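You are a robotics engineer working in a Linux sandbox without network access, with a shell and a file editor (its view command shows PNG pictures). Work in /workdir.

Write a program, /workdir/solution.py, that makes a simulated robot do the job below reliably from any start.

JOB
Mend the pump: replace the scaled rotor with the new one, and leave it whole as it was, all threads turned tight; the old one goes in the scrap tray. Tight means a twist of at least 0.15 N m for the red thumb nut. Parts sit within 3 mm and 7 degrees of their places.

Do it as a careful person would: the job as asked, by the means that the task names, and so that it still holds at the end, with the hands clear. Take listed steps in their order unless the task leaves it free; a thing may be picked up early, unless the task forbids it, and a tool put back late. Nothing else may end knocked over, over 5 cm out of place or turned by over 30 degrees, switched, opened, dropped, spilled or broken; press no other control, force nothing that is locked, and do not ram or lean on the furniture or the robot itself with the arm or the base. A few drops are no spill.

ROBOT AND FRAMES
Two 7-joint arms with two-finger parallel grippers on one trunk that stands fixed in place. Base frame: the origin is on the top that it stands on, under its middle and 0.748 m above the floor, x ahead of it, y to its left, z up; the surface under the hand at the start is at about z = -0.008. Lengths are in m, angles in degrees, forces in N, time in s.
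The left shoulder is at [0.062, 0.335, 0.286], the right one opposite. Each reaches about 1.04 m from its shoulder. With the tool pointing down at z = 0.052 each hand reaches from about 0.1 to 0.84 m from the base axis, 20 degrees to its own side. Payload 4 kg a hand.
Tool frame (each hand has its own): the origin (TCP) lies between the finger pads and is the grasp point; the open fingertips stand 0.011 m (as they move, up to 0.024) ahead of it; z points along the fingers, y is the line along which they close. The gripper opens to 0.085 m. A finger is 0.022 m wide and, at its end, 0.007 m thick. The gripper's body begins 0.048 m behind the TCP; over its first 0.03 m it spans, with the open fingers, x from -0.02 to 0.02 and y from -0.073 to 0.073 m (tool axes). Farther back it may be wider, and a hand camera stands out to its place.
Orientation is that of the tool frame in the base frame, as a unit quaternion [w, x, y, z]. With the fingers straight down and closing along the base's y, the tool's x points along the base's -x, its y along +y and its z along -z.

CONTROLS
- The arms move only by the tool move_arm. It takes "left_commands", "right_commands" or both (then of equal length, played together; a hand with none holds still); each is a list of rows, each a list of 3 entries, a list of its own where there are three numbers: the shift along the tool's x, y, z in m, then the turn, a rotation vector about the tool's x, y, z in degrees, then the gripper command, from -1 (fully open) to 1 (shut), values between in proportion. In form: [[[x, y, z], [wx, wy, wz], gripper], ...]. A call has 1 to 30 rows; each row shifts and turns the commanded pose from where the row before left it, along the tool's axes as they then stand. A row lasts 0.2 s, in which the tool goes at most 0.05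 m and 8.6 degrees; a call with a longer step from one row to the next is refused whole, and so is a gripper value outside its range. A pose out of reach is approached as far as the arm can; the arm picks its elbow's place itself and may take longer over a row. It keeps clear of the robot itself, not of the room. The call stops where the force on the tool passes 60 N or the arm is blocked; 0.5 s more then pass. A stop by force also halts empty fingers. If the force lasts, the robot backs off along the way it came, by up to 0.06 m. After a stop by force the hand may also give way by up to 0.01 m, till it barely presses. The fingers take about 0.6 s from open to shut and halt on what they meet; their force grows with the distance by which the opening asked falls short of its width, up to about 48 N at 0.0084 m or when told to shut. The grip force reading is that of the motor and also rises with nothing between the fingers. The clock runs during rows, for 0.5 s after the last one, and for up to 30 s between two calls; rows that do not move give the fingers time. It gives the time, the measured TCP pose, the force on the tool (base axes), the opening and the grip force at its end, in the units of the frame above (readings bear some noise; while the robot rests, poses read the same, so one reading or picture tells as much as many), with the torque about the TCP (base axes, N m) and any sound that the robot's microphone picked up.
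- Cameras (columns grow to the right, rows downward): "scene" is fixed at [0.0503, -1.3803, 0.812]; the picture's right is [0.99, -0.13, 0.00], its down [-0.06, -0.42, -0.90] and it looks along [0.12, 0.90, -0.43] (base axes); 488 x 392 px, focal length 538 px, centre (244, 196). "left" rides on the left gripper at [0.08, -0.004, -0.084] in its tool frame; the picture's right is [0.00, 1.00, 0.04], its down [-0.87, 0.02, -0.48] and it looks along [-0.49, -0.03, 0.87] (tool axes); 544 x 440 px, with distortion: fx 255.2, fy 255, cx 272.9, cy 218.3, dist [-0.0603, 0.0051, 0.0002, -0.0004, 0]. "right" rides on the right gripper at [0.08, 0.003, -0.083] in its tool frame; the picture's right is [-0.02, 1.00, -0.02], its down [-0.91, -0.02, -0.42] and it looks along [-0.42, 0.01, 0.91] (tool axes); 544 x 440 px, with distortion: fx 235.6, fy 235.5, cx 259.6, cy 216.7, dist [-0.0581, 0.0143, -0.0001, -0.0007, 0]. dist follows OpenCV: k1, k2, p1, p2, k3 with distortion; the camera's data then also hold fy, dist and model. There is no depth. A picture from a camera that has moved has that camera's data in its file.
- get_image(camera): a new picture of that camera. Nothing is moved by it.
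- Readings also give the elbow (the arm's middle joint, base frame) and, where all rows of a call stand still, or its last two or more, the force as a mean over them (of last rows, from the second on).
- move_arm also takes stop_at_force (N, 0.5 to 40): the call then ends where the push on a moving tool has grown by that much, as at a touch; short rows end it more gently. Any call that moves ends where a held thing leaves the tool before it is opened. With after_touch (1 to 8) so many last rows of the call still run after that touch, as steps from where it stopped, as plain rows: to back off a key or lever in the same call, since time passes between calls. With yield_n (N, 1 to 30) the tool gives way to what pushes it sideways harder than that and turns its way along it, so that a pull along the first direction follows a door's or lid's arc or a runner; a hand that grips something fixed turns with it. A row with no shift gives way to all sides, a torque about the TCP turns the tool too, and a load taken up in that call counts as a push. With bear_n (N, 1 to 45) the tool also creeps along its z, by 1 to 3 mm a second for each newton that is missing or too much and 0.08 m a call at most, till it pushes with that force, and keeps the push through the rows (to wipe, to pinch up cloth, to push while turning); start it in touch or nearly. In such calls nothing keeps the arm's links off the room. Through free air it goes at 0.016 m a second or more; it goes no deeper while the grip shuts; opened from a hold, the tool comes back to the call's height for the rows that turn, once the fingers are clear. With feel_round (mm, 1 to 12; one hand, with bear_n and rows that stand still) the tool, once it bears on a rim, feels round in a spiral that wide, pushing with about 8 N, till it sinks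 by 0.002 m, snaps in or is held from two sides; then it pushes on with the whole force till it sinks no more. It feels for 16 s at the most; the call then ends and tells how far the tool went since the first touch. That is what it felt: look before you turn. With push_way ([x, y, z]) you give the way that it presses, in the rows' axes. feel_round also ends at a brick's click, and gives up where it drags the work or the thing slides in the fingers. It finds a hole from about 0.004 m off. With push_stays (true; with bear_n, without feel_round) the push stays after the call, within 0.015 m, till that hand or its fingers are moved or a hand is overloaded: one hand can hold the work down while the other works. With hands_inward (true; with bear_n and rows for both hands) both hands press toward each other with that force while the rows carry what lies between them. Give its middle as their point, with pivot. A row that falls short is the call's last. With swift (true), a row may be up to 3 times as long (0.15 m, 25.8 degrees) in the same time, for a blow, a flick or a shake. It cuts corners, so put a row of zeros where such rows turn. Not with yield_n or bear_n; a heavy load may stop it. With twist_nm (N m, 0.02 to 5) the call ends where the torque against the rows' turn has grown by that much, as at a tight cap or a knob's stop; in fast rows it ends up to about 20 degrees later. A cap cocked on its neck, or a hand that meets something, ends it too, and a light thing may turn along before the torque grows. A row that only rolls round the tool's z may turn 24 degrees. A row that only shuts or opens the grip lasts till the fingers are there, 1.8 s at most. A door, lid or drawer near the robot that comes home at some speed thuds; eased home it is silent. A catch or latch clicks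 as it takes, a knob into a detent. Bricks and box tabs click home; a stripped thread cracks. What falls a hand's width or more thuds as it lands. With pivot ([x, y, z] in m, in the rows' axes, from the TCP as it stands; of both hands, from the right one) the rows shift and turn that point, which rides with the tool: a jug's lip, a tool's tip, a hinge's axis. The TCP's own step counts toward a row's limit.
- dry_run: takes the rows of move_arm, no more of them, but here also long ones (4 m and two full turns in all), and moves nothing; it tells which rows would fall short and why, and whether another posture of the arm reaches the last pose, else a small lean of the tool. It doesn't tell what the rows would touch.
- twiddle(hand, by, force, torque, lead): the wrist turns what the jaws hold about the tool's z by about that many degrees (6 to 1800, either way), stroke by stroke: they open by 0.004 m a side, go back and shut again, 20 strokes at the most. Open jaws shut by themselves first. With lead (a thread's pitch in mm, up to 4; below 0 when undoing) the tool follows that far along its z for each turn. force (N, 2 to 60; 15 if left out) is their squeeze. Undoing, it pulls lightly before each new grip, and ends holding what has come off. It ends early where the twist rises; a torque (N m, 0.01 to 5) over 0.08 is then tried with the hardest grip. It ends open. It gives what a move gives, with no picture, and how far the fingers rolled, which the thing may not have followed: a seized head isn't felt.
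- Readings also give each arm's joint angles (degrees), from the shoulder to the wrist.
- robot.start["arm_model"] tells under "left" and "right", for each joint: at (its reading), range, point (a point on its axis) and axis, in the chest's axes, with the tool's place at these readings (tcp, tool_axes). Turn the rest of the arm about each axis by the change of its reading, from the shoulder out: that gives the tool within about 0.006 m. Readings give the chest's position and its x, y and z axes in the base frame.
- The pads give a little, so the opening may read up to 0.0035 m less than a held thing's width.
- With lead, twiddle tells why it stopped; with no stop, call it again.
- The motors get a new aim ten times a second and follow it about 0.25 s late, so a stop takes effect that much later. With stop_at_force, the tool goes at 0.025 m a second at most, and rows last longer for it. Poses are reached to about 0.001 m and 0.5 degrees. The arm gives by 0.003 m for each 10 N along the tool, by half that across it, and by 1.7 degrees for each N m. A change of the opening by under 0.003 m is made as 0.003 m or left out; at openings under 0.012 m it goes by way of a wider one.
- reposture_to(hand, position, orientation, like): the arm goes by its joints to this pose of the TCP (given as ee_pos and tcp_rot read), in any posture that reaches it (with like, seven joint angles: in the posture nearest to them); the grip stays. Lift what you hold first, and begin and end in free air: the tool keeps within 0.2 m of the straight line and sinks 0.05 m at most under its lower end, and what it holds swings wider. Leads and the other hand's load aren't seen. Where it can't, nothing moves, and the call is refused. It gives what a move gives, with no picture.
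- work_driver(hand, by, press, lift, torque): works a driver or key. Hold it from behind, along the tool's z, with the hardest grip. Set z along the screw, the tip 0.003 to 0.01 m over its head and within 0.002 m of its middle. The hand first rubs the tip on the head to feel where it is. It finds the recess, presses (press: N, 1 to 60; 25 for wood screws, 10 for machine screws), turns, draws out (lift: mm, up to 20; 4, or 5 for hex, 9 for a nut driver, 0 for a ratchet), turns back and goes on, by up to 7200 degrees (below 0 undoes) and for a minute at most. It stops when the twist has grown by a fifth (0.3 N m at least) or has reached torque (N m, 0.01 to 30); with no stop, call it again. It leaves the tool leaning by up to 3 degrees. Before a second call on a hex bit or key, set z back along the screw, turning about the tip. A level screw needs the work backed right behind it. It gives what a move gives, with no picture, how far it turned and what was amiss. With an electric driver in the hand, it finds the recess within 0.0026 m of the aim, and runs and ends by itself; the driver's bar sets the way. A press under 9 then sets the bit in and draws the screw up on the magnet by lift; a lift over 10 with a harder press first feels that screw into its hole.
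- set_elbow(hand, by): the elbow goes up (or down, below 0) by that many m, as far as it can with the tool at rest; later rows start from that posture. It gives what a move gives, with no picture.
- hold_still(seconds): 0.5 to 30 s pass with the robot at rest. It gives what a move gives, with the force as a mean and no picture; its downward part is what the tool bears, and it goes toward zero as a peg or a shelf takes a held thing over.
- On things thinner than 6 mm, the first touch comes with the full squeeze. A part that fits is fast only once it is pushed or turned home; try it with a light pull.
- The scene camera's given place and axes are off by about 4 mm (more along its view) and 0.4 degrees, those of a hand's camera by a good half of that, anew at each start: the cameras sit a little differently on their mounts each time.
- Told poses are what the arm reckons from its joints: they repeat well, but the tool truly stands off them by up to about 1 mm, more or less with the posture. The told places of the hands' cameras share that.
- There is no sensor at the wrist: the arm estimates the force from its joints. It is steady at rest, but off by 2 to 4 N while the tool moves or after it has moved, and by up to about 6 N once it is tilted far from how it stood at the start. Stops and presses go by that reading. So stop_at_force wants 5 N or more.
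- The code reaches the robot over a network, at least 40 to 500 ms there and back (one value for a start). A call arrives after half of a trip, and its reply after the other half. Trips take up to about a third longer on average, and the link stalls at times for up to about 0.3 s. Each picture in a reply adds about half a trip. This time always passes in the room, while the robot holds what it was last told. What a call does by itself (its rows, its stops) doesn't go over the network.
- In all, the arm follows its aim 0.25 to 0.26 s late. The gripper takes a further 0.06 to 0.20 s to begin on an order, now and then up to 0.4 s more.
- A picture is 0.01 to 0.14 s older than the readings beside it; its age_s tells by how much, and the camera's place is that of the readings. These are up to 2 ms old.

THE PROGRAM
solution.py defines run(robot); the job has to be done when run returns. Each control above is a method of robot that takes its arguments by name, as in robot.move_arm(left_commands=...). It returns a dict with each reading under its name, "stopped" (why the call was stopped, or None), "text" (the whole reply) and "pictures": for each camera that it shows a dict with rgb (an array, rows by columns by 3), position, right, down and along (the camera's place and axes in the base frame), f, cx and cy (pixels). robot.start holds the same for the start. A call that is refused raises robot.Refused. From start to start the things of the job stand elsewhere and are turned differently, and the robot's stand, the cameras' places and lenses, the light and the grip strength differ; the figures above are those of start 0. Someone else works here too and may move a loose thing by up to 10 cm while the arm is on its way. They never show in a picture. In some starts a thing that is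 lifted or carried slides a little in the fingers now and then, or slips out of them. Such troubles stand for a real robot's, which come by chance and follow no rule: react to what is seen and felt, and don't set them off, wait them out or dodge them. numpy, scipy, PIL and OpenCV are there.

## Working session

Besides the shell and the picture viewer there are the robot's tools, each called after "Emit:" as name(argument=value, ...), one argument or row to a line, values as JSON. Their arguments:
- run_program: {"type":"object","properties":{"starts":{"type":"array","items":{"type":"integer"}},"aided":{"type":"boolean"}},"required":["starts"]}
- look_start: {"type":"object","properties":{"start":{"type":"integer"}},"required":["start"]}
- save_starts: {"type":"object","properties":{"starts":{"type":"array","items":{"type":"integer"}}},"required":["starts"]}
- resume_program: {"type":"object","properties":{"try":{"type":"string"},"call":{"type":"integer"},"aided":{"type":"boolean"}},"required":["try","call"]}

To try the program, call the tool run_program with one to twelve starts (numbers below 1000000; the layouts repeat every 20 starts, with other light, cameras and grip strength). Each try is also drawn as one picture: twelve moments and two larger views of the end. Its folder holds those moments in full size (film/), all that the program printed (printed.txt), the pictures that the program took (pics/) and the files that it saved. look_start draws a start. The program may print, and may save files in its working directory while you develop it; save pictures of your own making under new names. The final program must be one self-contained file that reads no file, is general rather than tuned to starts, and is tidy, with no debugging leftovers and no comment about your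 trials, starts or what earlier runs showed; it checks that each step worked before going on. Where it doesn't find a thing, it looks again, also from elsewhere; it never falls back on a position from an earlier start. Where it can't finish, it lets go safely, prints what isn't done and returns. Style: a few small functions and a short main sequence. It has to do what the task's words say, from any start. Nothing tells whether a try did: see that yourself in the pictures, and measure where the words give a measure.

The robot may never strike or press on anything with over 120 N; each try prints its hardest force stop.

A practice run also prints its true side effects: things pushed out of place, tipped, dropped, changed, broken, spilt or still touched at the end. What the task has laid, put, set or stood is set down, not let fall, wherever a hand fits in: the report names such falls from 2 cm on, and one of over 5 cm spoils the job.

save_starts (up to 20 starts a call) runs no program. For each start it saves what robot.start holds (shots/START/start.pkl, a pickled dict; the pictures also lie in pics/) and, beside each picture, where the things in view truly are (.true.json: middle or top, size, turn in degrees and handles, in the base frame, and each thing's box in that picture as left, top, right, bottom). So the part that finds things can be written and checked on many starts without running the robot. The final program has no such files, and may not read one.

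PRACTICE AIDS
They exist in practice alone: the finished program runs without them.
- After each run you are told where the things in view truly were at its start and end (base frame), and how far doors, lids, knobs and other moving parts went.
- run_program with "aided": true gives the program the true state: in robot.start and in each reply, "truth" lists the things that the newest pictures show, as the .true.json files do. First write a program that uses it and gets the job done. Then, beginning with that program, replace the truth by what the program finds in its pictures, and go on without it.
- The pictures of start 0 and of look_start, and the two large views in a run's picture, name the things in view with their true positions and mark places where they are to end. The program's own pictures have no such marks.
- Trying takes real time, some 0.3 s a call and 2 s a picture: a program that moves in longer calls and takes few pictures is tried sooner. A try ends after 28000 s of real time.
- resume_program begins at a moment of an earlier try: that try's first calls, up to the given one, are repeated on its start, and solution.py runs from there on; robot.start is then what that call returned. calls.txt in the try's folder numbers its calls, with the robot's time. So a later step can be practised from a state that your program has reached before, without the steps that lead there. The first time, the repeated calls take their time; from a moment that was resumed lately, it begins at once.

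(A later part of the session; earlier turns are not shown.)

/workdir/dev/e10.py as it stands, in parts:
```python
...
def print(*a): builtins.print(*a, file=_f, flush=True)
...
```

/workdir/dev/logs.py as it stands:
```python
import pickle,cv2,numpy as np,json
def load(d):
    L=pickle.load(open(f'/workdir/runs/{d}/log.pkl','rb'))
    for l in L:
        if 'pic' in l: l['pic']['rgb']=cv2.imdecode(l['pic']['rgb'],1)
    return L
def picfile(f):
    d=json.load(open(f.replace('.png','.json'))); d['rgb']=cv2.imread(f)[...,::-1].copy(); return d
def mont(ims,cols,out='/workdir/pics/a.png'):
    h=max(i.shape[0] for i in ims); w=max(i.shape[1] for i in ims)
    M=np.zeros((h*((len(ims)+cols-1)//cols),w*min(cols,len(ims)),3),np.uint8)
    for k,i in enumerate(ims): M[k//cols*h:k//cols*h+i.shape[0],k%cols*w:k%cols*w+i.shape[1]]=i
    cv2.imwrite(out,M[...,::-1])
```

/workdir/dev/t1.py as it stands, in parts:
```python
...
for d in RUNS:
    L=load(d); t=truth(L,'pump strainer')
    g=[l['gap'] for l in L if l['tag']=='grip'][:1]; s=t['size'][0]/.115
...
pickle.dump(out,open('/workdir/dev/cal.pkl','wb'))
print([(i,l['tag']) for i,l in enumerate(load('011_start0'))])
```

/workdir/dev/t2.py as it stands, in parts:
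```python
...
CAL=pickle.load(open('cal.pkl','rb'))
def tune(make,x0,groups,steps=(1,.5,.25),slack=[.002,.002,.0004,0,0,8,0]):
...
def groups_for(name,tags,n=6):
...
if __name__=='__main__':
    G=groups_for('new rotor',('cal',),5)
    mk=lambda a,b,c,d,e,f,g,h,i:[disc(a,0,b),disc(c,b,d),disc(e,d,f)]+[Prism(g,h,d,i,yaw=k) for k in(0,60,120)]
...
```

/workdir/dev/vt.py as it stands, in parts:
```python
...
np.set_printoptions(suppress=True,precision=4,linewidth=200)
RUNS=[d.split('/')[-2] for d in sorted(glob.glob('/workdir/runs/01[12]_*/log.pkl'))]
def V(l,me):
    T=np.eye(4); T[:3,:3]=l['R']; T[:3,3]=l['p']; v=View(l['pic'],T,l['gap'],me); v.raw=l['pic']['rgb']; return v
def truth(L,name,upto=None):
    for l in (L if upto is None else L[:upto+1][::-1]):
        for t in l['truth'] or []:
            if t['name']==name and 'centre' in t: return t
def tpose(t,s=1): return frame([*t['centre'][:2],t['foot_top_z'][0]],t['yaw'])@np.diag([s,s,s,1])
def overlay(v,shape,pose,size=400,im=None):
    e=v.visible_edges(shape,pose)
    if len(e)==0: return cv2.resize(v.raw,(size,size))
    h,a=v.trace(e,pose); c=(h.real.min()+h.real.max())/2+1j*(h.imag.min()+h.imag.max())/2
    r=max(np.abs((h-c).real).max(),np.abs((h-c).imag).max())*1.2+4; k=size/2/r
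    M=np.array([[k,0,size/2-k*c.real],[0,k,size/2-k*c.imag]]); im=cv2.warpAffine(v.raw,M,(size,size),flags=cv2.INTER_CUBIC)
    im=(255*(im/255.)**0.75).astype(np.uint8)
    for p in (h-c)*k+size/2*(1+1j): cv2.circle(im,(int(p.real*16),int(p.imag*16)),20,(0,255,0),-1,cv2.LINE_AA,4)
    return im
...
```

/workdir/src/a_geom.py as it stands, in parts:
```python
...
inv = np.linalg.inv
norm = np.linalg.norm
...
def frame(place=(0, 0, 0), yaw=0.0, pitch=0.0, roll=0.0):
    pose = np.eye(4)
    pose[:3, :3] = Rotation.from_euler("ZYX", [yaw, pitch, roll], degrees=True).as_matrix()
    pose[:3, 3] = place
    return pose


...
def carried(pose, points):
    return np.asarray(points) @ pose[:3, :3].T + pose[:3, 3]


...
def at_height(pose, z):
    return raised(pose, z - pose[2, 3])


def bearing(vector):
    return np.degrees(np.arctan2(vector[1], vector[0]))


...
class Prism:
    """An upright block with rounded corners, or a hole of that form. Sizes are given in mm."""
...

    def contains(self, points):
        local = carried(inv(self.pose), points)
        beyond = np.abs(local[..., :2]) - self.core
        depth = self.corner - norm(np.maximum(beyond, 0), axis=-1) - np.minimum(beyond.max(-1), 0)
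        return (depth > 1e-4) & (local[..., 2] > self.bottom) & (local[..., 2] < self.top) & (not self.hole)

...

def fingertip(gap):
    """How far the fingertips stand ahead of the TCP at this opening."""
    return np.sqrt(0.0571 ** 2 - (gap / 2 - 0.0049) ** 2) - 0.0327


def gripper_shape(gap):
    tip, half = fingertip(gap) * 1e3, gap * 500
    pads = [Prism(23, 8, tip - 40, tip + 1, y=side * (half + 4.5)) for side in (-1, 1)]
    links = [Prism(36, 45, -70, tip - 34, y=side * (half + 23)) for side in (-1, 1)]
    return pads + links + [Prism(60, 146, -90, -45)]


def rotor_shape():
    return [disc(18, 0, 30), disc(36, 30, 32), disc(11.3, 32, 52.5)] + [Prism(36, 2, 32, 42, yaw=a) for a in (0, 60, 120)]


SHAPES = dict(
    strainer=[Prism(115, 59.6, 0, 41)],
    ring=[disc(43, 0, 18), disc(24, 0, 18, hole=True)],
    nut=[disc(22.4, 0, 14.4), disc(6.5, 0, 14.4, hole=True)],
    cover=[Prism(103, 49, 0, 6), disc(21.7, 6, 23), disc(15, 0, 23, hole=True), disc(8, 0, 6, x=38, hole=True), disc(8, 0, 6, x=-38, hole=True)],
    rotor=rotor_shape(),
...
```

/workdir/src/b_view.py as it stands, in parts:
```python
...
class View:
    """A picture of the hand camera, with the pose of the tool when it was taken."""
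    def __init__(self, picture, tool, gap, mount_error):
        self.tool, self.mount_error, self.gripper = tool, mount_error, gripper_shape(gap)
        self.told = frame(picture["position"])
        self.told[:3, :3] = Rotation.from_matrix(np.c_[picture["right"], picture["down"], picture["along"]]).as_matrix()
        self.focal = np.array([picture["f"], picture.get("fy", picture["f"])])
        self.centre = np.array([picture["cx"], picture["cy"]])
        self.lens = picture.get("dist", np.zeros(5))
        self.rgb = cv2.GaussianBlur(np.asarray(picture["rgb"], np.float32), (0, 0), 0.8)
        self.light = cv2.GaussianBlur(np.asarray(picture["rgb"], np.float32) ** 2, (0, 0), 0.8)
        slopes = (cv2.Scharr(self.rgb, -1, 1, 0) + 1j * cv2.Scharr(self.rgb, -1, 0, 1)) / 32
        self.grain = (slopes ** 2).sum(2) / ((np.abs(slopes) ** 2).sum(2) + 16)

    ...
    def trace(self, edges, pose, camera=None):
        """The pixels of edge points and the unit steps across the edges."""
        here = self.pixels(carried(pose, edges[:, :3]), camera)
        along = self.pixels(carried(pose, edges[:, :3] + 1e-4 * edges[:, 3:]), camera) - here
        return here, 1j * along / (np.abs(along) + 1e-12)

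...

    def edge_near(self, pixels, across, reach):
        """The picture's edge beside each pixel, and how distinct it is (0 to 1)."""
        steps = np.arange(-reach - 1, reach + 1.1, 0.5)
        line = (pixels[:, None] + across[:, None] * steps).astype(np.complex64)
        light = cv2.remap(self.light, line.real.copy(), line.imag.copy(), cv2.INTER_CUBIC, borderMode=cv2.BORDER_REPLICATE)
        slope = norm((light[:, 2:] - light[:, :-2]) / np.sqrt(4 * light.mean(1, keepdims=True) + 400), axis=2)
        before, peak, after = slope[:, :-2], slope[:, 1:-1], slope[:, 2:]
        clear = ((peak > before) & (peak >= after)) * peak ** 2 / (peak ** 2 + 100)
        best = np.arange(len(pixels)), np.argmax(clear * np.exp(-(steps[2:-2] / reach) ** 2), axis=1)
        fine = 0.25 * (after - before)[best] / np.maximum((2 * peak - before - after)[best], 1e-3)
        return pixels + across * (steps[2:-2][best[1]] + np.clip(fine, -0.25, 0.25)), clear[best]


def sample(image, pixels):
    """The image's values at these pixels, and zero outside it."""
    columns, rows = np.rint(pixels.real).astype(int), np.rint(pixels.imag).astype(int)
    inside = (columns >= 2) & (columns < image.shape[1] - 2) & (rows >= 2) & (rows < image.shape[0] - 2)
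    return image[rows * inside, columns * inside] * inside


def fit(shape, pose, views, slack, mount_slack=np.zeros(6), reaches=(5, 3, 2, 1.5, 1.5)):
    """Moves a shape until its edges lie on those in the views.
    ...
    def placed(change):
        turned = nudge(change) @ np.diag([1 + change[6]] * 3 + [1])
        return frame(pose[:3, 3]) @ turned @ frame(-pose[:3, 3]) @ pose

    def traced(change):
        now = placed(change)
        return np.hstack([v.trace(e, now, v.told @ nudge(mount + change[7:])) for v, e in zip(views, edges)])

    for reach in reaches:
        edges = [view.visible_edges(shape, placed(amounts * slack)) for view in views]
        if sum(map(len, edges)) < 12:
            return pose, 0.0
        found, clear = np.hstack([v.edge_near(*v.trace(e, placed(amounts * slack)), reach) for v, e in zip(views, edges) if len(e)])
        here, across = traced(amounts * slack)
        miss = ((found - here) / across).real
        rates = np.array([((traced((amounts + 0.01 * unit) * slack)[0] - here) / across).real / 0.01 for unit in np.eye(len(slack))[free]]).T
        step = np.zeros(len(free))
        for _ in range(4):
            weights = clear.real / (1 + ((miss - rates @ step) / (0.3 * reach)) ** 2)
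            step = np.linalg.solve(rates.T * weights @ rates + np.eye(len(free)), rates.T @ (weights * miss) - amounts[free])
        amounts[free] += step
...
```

View /workdir/pics/a.png

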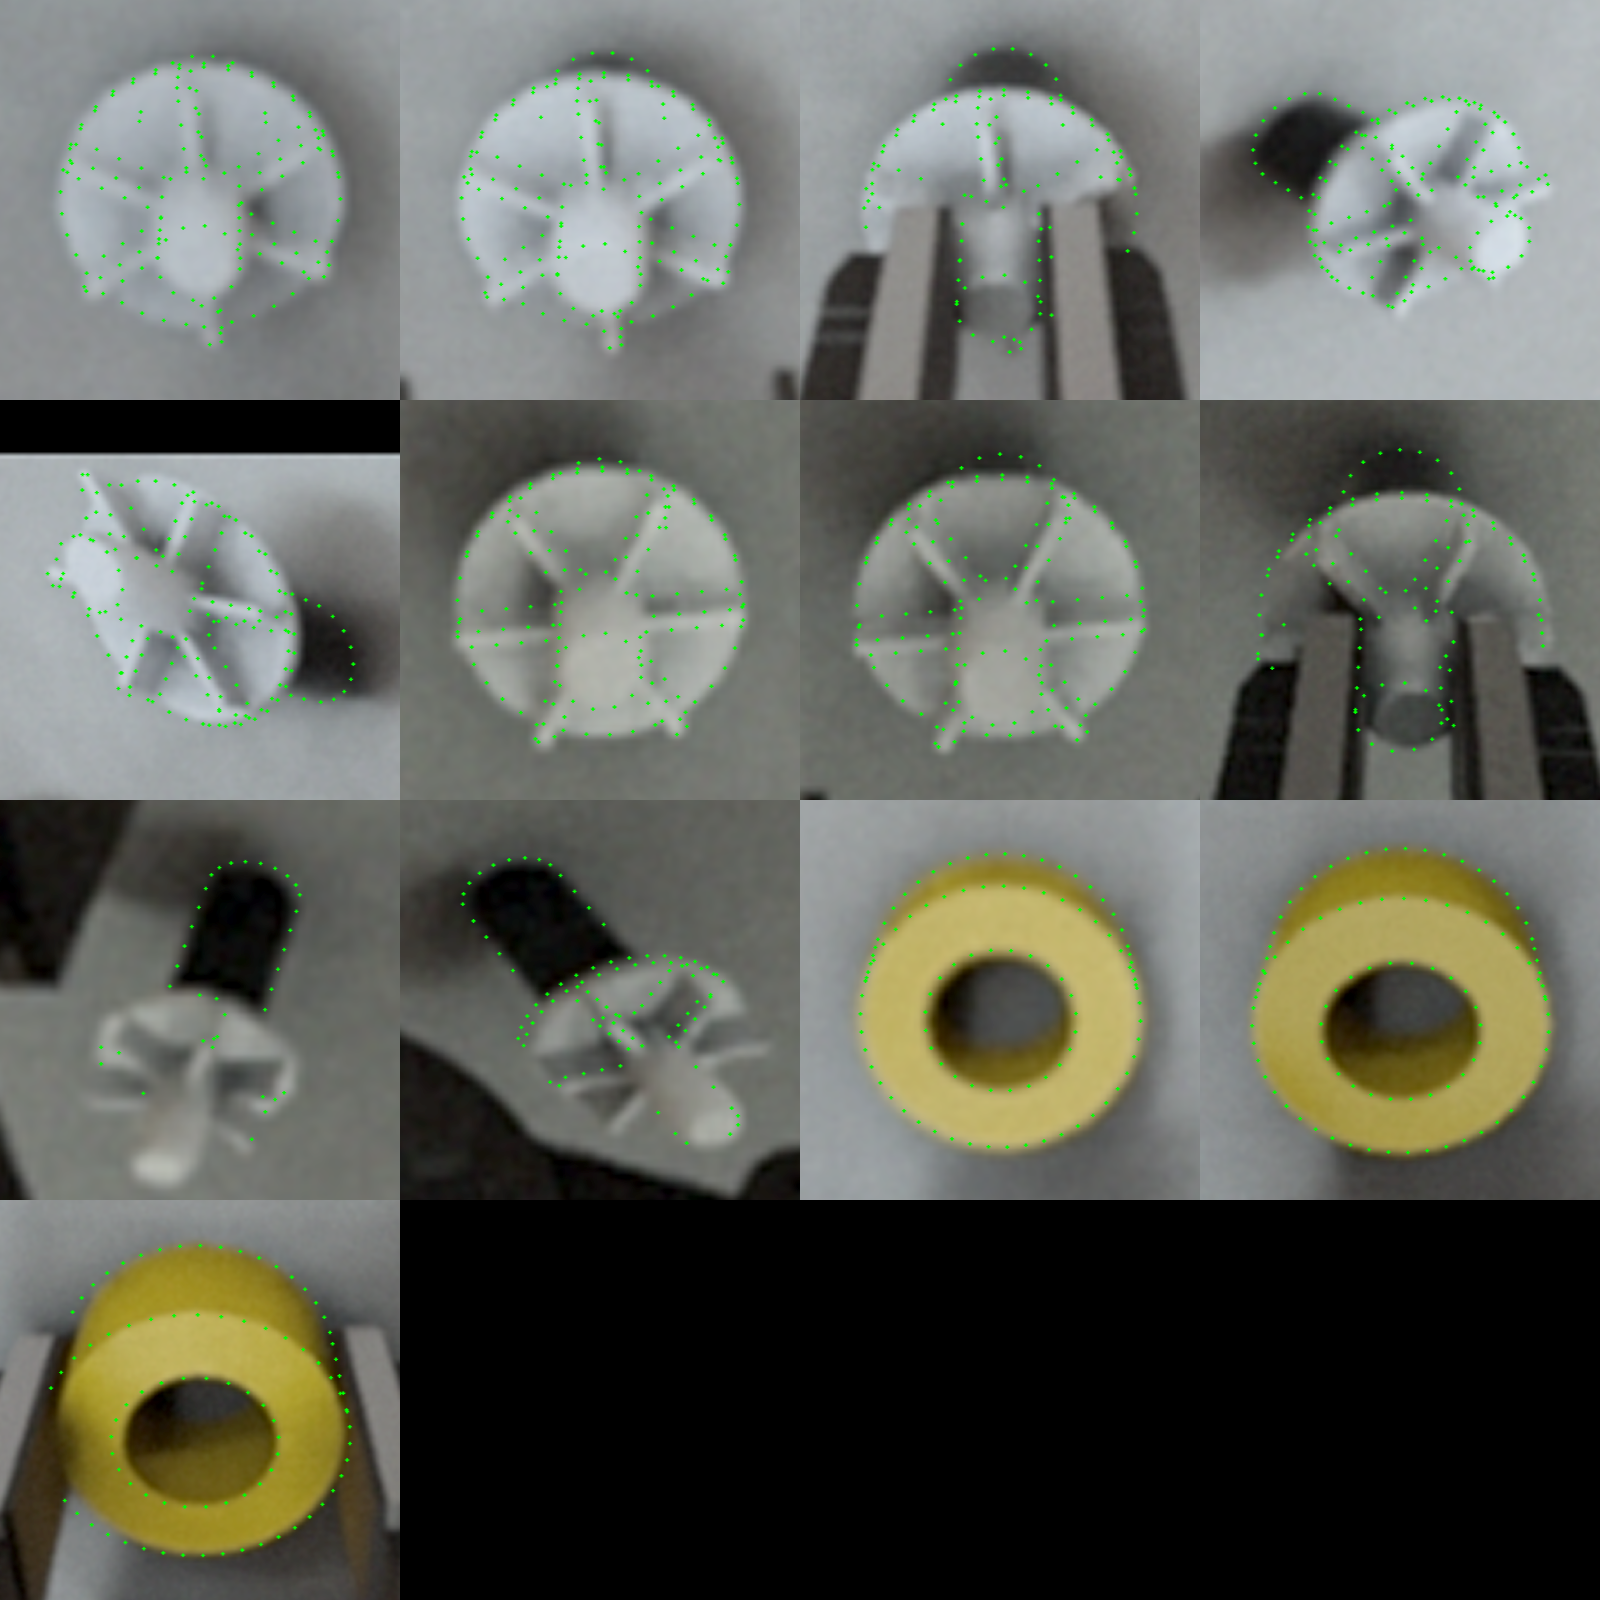

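```bash
cd /workdir && python - <<'E'
s=open('src/a_geom.py').read()
a=s.index('    def contains(self'); b=s.index('def fingertip')
s=s[:a]+'''    def hides(self, points, eye):
        """Which of the points lie behind the block as seen from the eye."""
        points, eye = carried(inv(self.pose), points), carried(inv(self.pose), eye)
        rays = (eye - points) / norm(eye - points, axis=1, keepdims=True)
        ends = np.clip(([self.bottom, self.top] - points[:, 2:]) / (rays[:, 2:] + 1e-12), 5e-4, 2)
        axis = -(points * rays)[:, :2].sum(1, keepdims=True) / (1.000001 - rays[:, 2:] ** 2)
        steps = np.c_[np.linspace(*ends.T, 12, axis=1), np.maximum(axis, 5e-4)]
        on_rays = points[:, None] + rays[:, None] * steps[..., None]
        beyond = np.abs(on_rays[..., :2]) - self.core
        depth = self.corner - norm(np.maximum(beyond, 0), axis=2) - np.minimum(beyond.max(2), 0)
        level = (on_rays[..., 2] > self.bottom - 1e-6) & (on_rays[..., 2] < self.top + 1e-6)
        return ((depth > 1e-4) & level).any(1) & (not self.hole)

    def edges(self, eye):
        """The edges that face the eye. A row holds a point, the edge's direction, and 1 on a thin bright blade."""
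        eye = carried(inv(self.pose), eye)
        away, blade = eye[:2] - self.rim, self.core[1] + self.corner == 0
        walled = self.top > self.bottom and not self.hole
        facing = (away[:, 0] * self.along[:, 1] > away[:, 1] * self.along[:, 0]) & walled
        rows = [(*point, z, *along, 0) for z, is_open in ((self.top, eye[2] > self.top), (self.bottom, eye[2] < self.bottom))
                for point, along in zip(self.rim[facing | is_open], self.along[facing | is_open])]
        grazed = np.diff(((eye[:2] - self.border) * self.outward).sum(1) > 0) & walled
        rows += [(*point, z, 0, 0, 1) for point in self.border[1:][grazed]
                 for z in np.arange(self.bottom + 0.002, self.top, 0.004)]
        rows = np.reshape(rows, (-1, 6))
        return np.c_[carried(self.pose, rows[:, :3]), rows[:, 3:] @ self.pose[:3, :3].T, np.full(len(rows), blade)]


def disc(diameter, bottom, top, **more):
    return Prism(diameter, diameter, bottom, top, diameter / 2, **more)


def hidden(points, eye, prisms):
    return np.any([prism.hides(points, eye) for prism in prisms], axis=0)


'''+s[b:]
s=s.replace("[disc(18, 0, 30), disc(36, 30, 32), disc(11.3, 32, 52.5)] + [Prism(36, 2, 32, 42, yaw=a)","[disc(17, 1, 31), disc(36, 31, 31), disc(11, 42, 52.5)] + [Prism(36, 0, 42, 42, yaw=a)")
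s=s.replace("disc(43, 0, 18), disc(24, 0, 18,","disc(43, 0, 18.5), disc(23.3, 0, 18.5,")
s=s.replace("links = [Prism(36, 45, -70, tip - 34, y=side * (half + 23))","links = [Prism(30, 36, -70, tip - 36, y=side * (half + 19))").replace("Prism(60, 146, -90, -45)","Prism(50, 146, -90, -50)")
open('src/a_geom.py','w').write(s)
s=open('src/b_view.py').read()
a=s.index('    def edge_near'); b=s.index('def sample')
s=s[:a]+'''    def edges_near(self, edges, pose, reach):
        """The picture's edge beside each edge point, and how distinct it is (0 to 1)."""
        pixels, across = self.trace(edges, pose)
        steps = np.arange(-reach - 2, reach + 2.1, 0.5)
        line = (pixels[:, None] + across[:, None] * steps).astype(np.complex64)
        light = cv2.remap(self.light, line.real.copy(), line.imag.copy(), cv2.INTER_CUBIC, borderMode=cv2.BORDER_REPLICATE)
        light /= np.sqrt(4 * light.mean(1, keepdims=True).clip(0) + 400)
        crest = norm(np.maximum(light[:, 3:-3] - (light[:, :-6] + light[:, 6:]) / 2, 0), axis=2)
        slope = np.where(edges[:, 6:], 2 * crest, norm(light[:, 4:-2] - light[:, 2:-4], axis=2))
        before, peak, after = slope[:, :-2], slope[:, 1:-1], slope[:, 2:]
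        clear = ((peak > before) & (peak >= after)) * peak ** 2 / (peak ** 2 + 100)
        best = np.arange(len(pixels)), np.argmax(clear * np.exp(-(steps[4:-4] / reach) ** 2), axis=1)
        fine = 0.25 * (after - before)[best] / np.maximum((2 * peak - before - after)[best], 1e-3)
        return pixels + across * (steps[4:-4][best[1]] + np.clip(fine, -0.25, 0.25)), clear[best]


'''+s[b:]
s=s.replace("v.edge_near(*v.trace(e, placed(amounts * slack)), reach)","v.edges_near(e, placed(amounts * slack), reach)")
s=s.replace("self.grain = (slopes ** 2).sum(2) / ((np.abs(slopes) ** 2).sum(2) + 16)","self.busy = ndimage.gaussian_filter((np.abs(slopes) ** 2).sum(2), 0.8)\n        self.grain = ndimage.gaussian_filter((slopes ** 2).sum(2), 0.8) / (self.busy + 16)")
open('src/b_view.py','w').write(s)
E
cd dev && cat > t3.py <<'E'
from t2 import *
import os
me,s=CAL['011_start0']; L=load('011_start0'); v0=V(L[5],me); M=inv(v0.tool)@v0.told
def VF(f,gap=.085):
    d=picfile('/workdir/runs/'+f.replace('/','_start0/pics/')+'_right.png'); v=View(d,np.eye(4),gap,me); v.tool=v.told@inv(M); v.raw=d['rgb']; return v
P,_=fit(SHAPES['strainer'],tpose(truth(L,'pump strainer')),[V(l,me) for l in L[5:10]],[.003,.003,0,0,0,3,0]); P=at_height(P,0)
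if sys.argv[1]=='r':
    G=groups_for('new rotor',('cal',),5)+[[[VF('007/312'),VF('007/314'),VF('007/322',.011)],P@frame((0,0,.0095))]]
    mk=lambda a,a0,b,c,e,e0,f,g,i:[disc(a,a0,b),disc(c,b,b),disc(e,e0,f)]+[Prism(g,0,i,i,yaw=k) for k in(0,60,120)]
    x=tune(mk,[17,1,31,36,11,42,52.5,35,42],G)
    ims=[overlay(v,mk(*x),g[1]) for g in G[:1]+G[-3:] for v in g[0][:4]]
    mont(ims,4)
else:
    G=[[[VF(f,.04) for f in('005/048','005/053','005/056','005/062','005/067','005/070')],P@frame((k*.038,0,.0573))] for k in (1,-1)]
    mk=lambda a,b,c:[disc(a,0,c),disc(b,0,c,hole=True)]
    x=tune(mk,[22.4,6.5,14.4],G); ims=[overlay(v,mk(*x),G[0][1]) for v in G[0][0][:4]]
    for g in G: print((inv(P)@g[1])[:3,3])
    G=[[[VF(f,.04) for f in('006/290','007/292','007/295','006/288','006/178')],P@frame((0,0,.051))]]
    v=VF('007/309'); G+=[[[v],at_height(v.tool@frame(pitch=180),-.008)]]; G[1][1]=fit(SHAPES['cover'],frame(G[1][1][:3,3],bearing(G[1][1][:,0])),[v],[.005,.005,0,0,0,5,0])[0]
    mk=lambda a,b,c,d,e,f,g,h:[Prism(a,b,0,c),disc(d,c,e),disc(f,0,e,hole=True),disc(g,0,c,x=h,hole=True),disc(g,0,c,x=-h,hole=True)]
    x=tune(mk,[103,49,6,21.7,23,15,8,38],G); ims+=[overlay(v,mk(*x),g[1]) for g in G for v in g[0]]
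    print((inv(P)@G[0][1])[:3,3],bearing((inv(P)@G[0][1])[:,0]))
    mont(ims,4,'/workdir/pics/b.png')
E
(python t3.py r > /tmp/r.txt 2>&1 &  python t3.py n; wait; cat /tmp/r.txt)
```

```text
Traceback (most recent call last):
  File "/workdir/dev/t3.py", line 6, in <module>
    P,_=fit(SHAPES['strainer'],tpose(truth(L,'pump strainer')),[V(l,me) for l in L[5:10]],[.003,.003,0,0,0,3,0]); P=at_height(P,0)
        ~~~^^^^^^^^^^^^^^^^^^^^^^^^^^^^^^^^^^^^^^^^^^^^^^^^^^^^^^^^^^^^^^^^^^^^^^^^^^^^^^^^^^^^^^^^^^^^^^^^^^^^^
  File "/workdir/src/b_view.py", line 90, in fit
    edges = [view.visible_edges(shape, placed(amounts * slack)) for view in views]
             ~~~~~~~~~~~~~~~~~~^^^^^^^^^^^^^^^^^^^^^^^^^^^^^^^^
  File "/workdir/src/b_view.py", line 46, in visible_edges
    return edges[sample(np.ones(self.grain.shape, bool), self.trace(edges, pose)[0])]
                                                         ~~~~~~~~~~^^^^^^^^^^^^^
  File "/workdir/src/b_view.py", line 37, in trace
    along = self.pixels(carried(pose, edges[:, :3] + 1e-4 * edges[:, 3:]), camera) - here
                                      ~~~~~~~~~~~~~^~~~~~~~~~~~~~~~~~~~~
ValueError: operands could not be broadcast together with shapes (94,3) (94,4) Traceback (most recent call last):
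  File "/workdir/dev/t3.py", line 6, in <module>
    P,_=fit(SHAPES['strainer'],tpose(truth(L,'pump strainer')),[V(l,me) for l in L[5:10]],[.003,.003,0,0,0,3,0]); P=at_height(P,0)
        ~~~^^^^^^^^^^^^^^^^^^^^^^^^^^^^^^^^^^^^^^^^^^^^^^^^^^^^^^^^^^^^^^^^^^^^^^^^^^^^^^^^^^^^^^^^^^^^^^^^^^^^^
  File "/workdir/src/b_view.py", line 90, in fit
    edges = [view.visible_edges(shape, placed(amounts * slack)) for view in views]
             ~~~~~~~~~~~~~~~~~~^^^^^^^^^^^^^^^^^^^^^^^^^^^^^^^^
  File "/workdir/src/b_view.py", line 46, in visible_edges
    return edges[sample(np.ones(self.grain.shape, bool), self.trace(edges, pose)[0])]
                                                         ~~~~~~~~~~^^^^^^^^^^^^^
  File "/workdir/src/b_view.py", line 37, in trace
    along = self.pixels(carried(pose, edges[:, :3] + 1e-4 * edges[:, 3:]), camera) - here
                                      ~~~~~~~~~~~~~^~~~~~~~~~~~~~~~~~~~~
ValueError: operands could not be broadcast together with shapes (94,3) (94,4) 
```

View /workdir/pics/a.png

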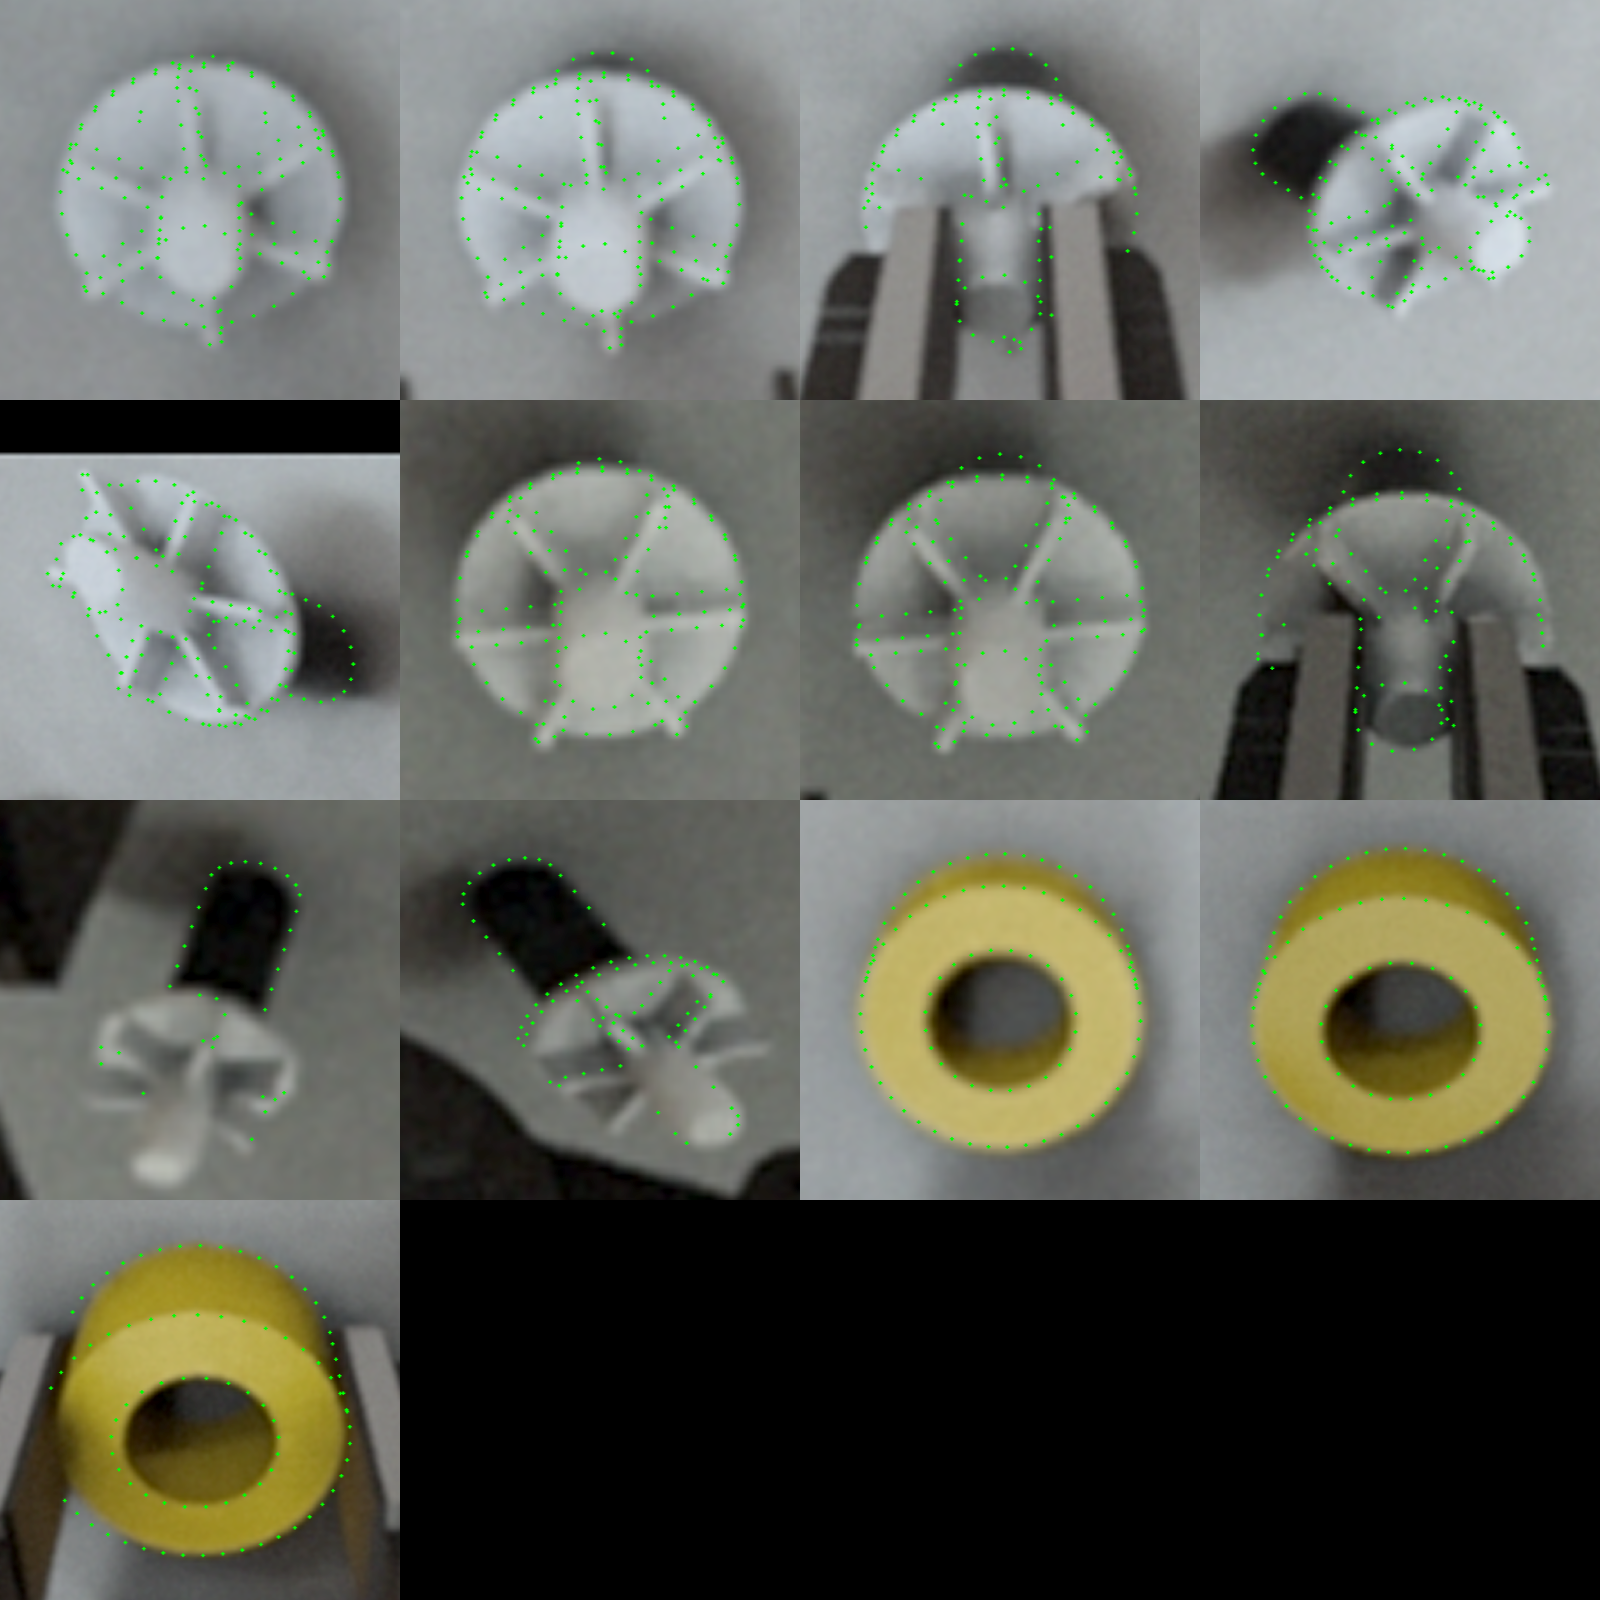

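View /workdir/pics/b.png

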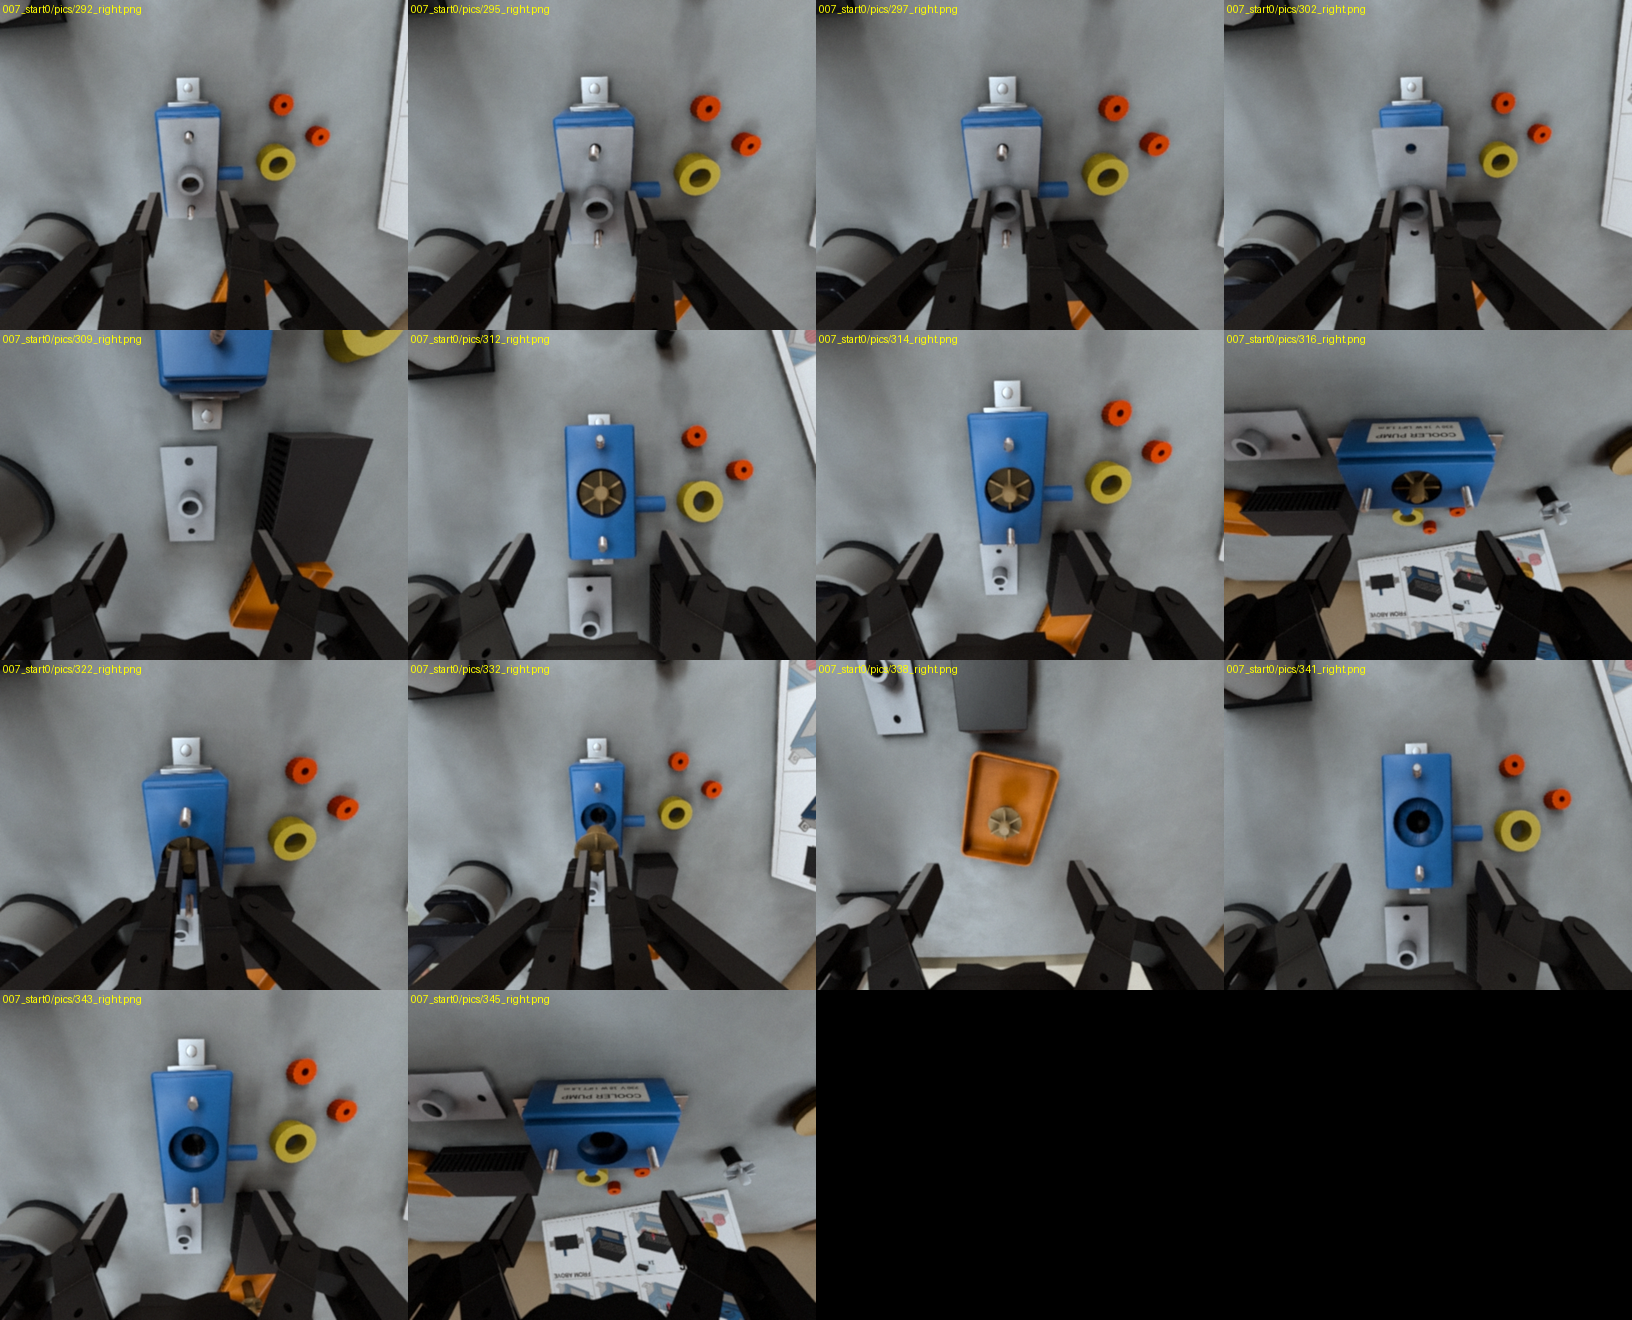

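```bash
cd /workdir/dev && sed -i 's/1e-4 \* edges\[:, 3:\]/1e-4 * edges[:, 3:6]/' ../src/b_view.py && sed -i 's/size=400/size=300/' vt.py && export OMP_NUM_THREADS=1 && (python t3.py r > /tmp/r.txt 2>&1 &  python t3.py n; wait; cat /tmp/r.txt)
```

```text
1 [22.4  6.5 14.4] 0.5052200029555063
0.5 [21.9  6.5 14.9] 0.5243925091055444
0.25 [22.15  6.75 14.9 ] 0.5395085823604657
[0.0376 0.0002 0.0573]
[-0.0384  0.0001  0.0573]
1 [102.   49.    6.   21.7  22.   15.    8.   38. ] 0.6273426780748828
0.5 [102.5  49.    5.5  21.7  22.   15.    8.   38. ] 0.6434437269675986
0.25 [102.5   49.     5.5   21.45  22.25  15.     8.    38.  ] 0.6476423212177715
[-0.0016  0.001   0.051 ] 0.031981911373105805
1 [19.   2.  33.  36.  10.  41.  52.5 33.  40. ] 0.31090411923484157
0.5 [19.  1. 33. 36. 10. 41. 52. 33. 40.] 0.31760162320899127
0.25 [19.    1.   33.   36.25 10.   40.75 52.   33.   40.  ] 0.3193243410778149
```

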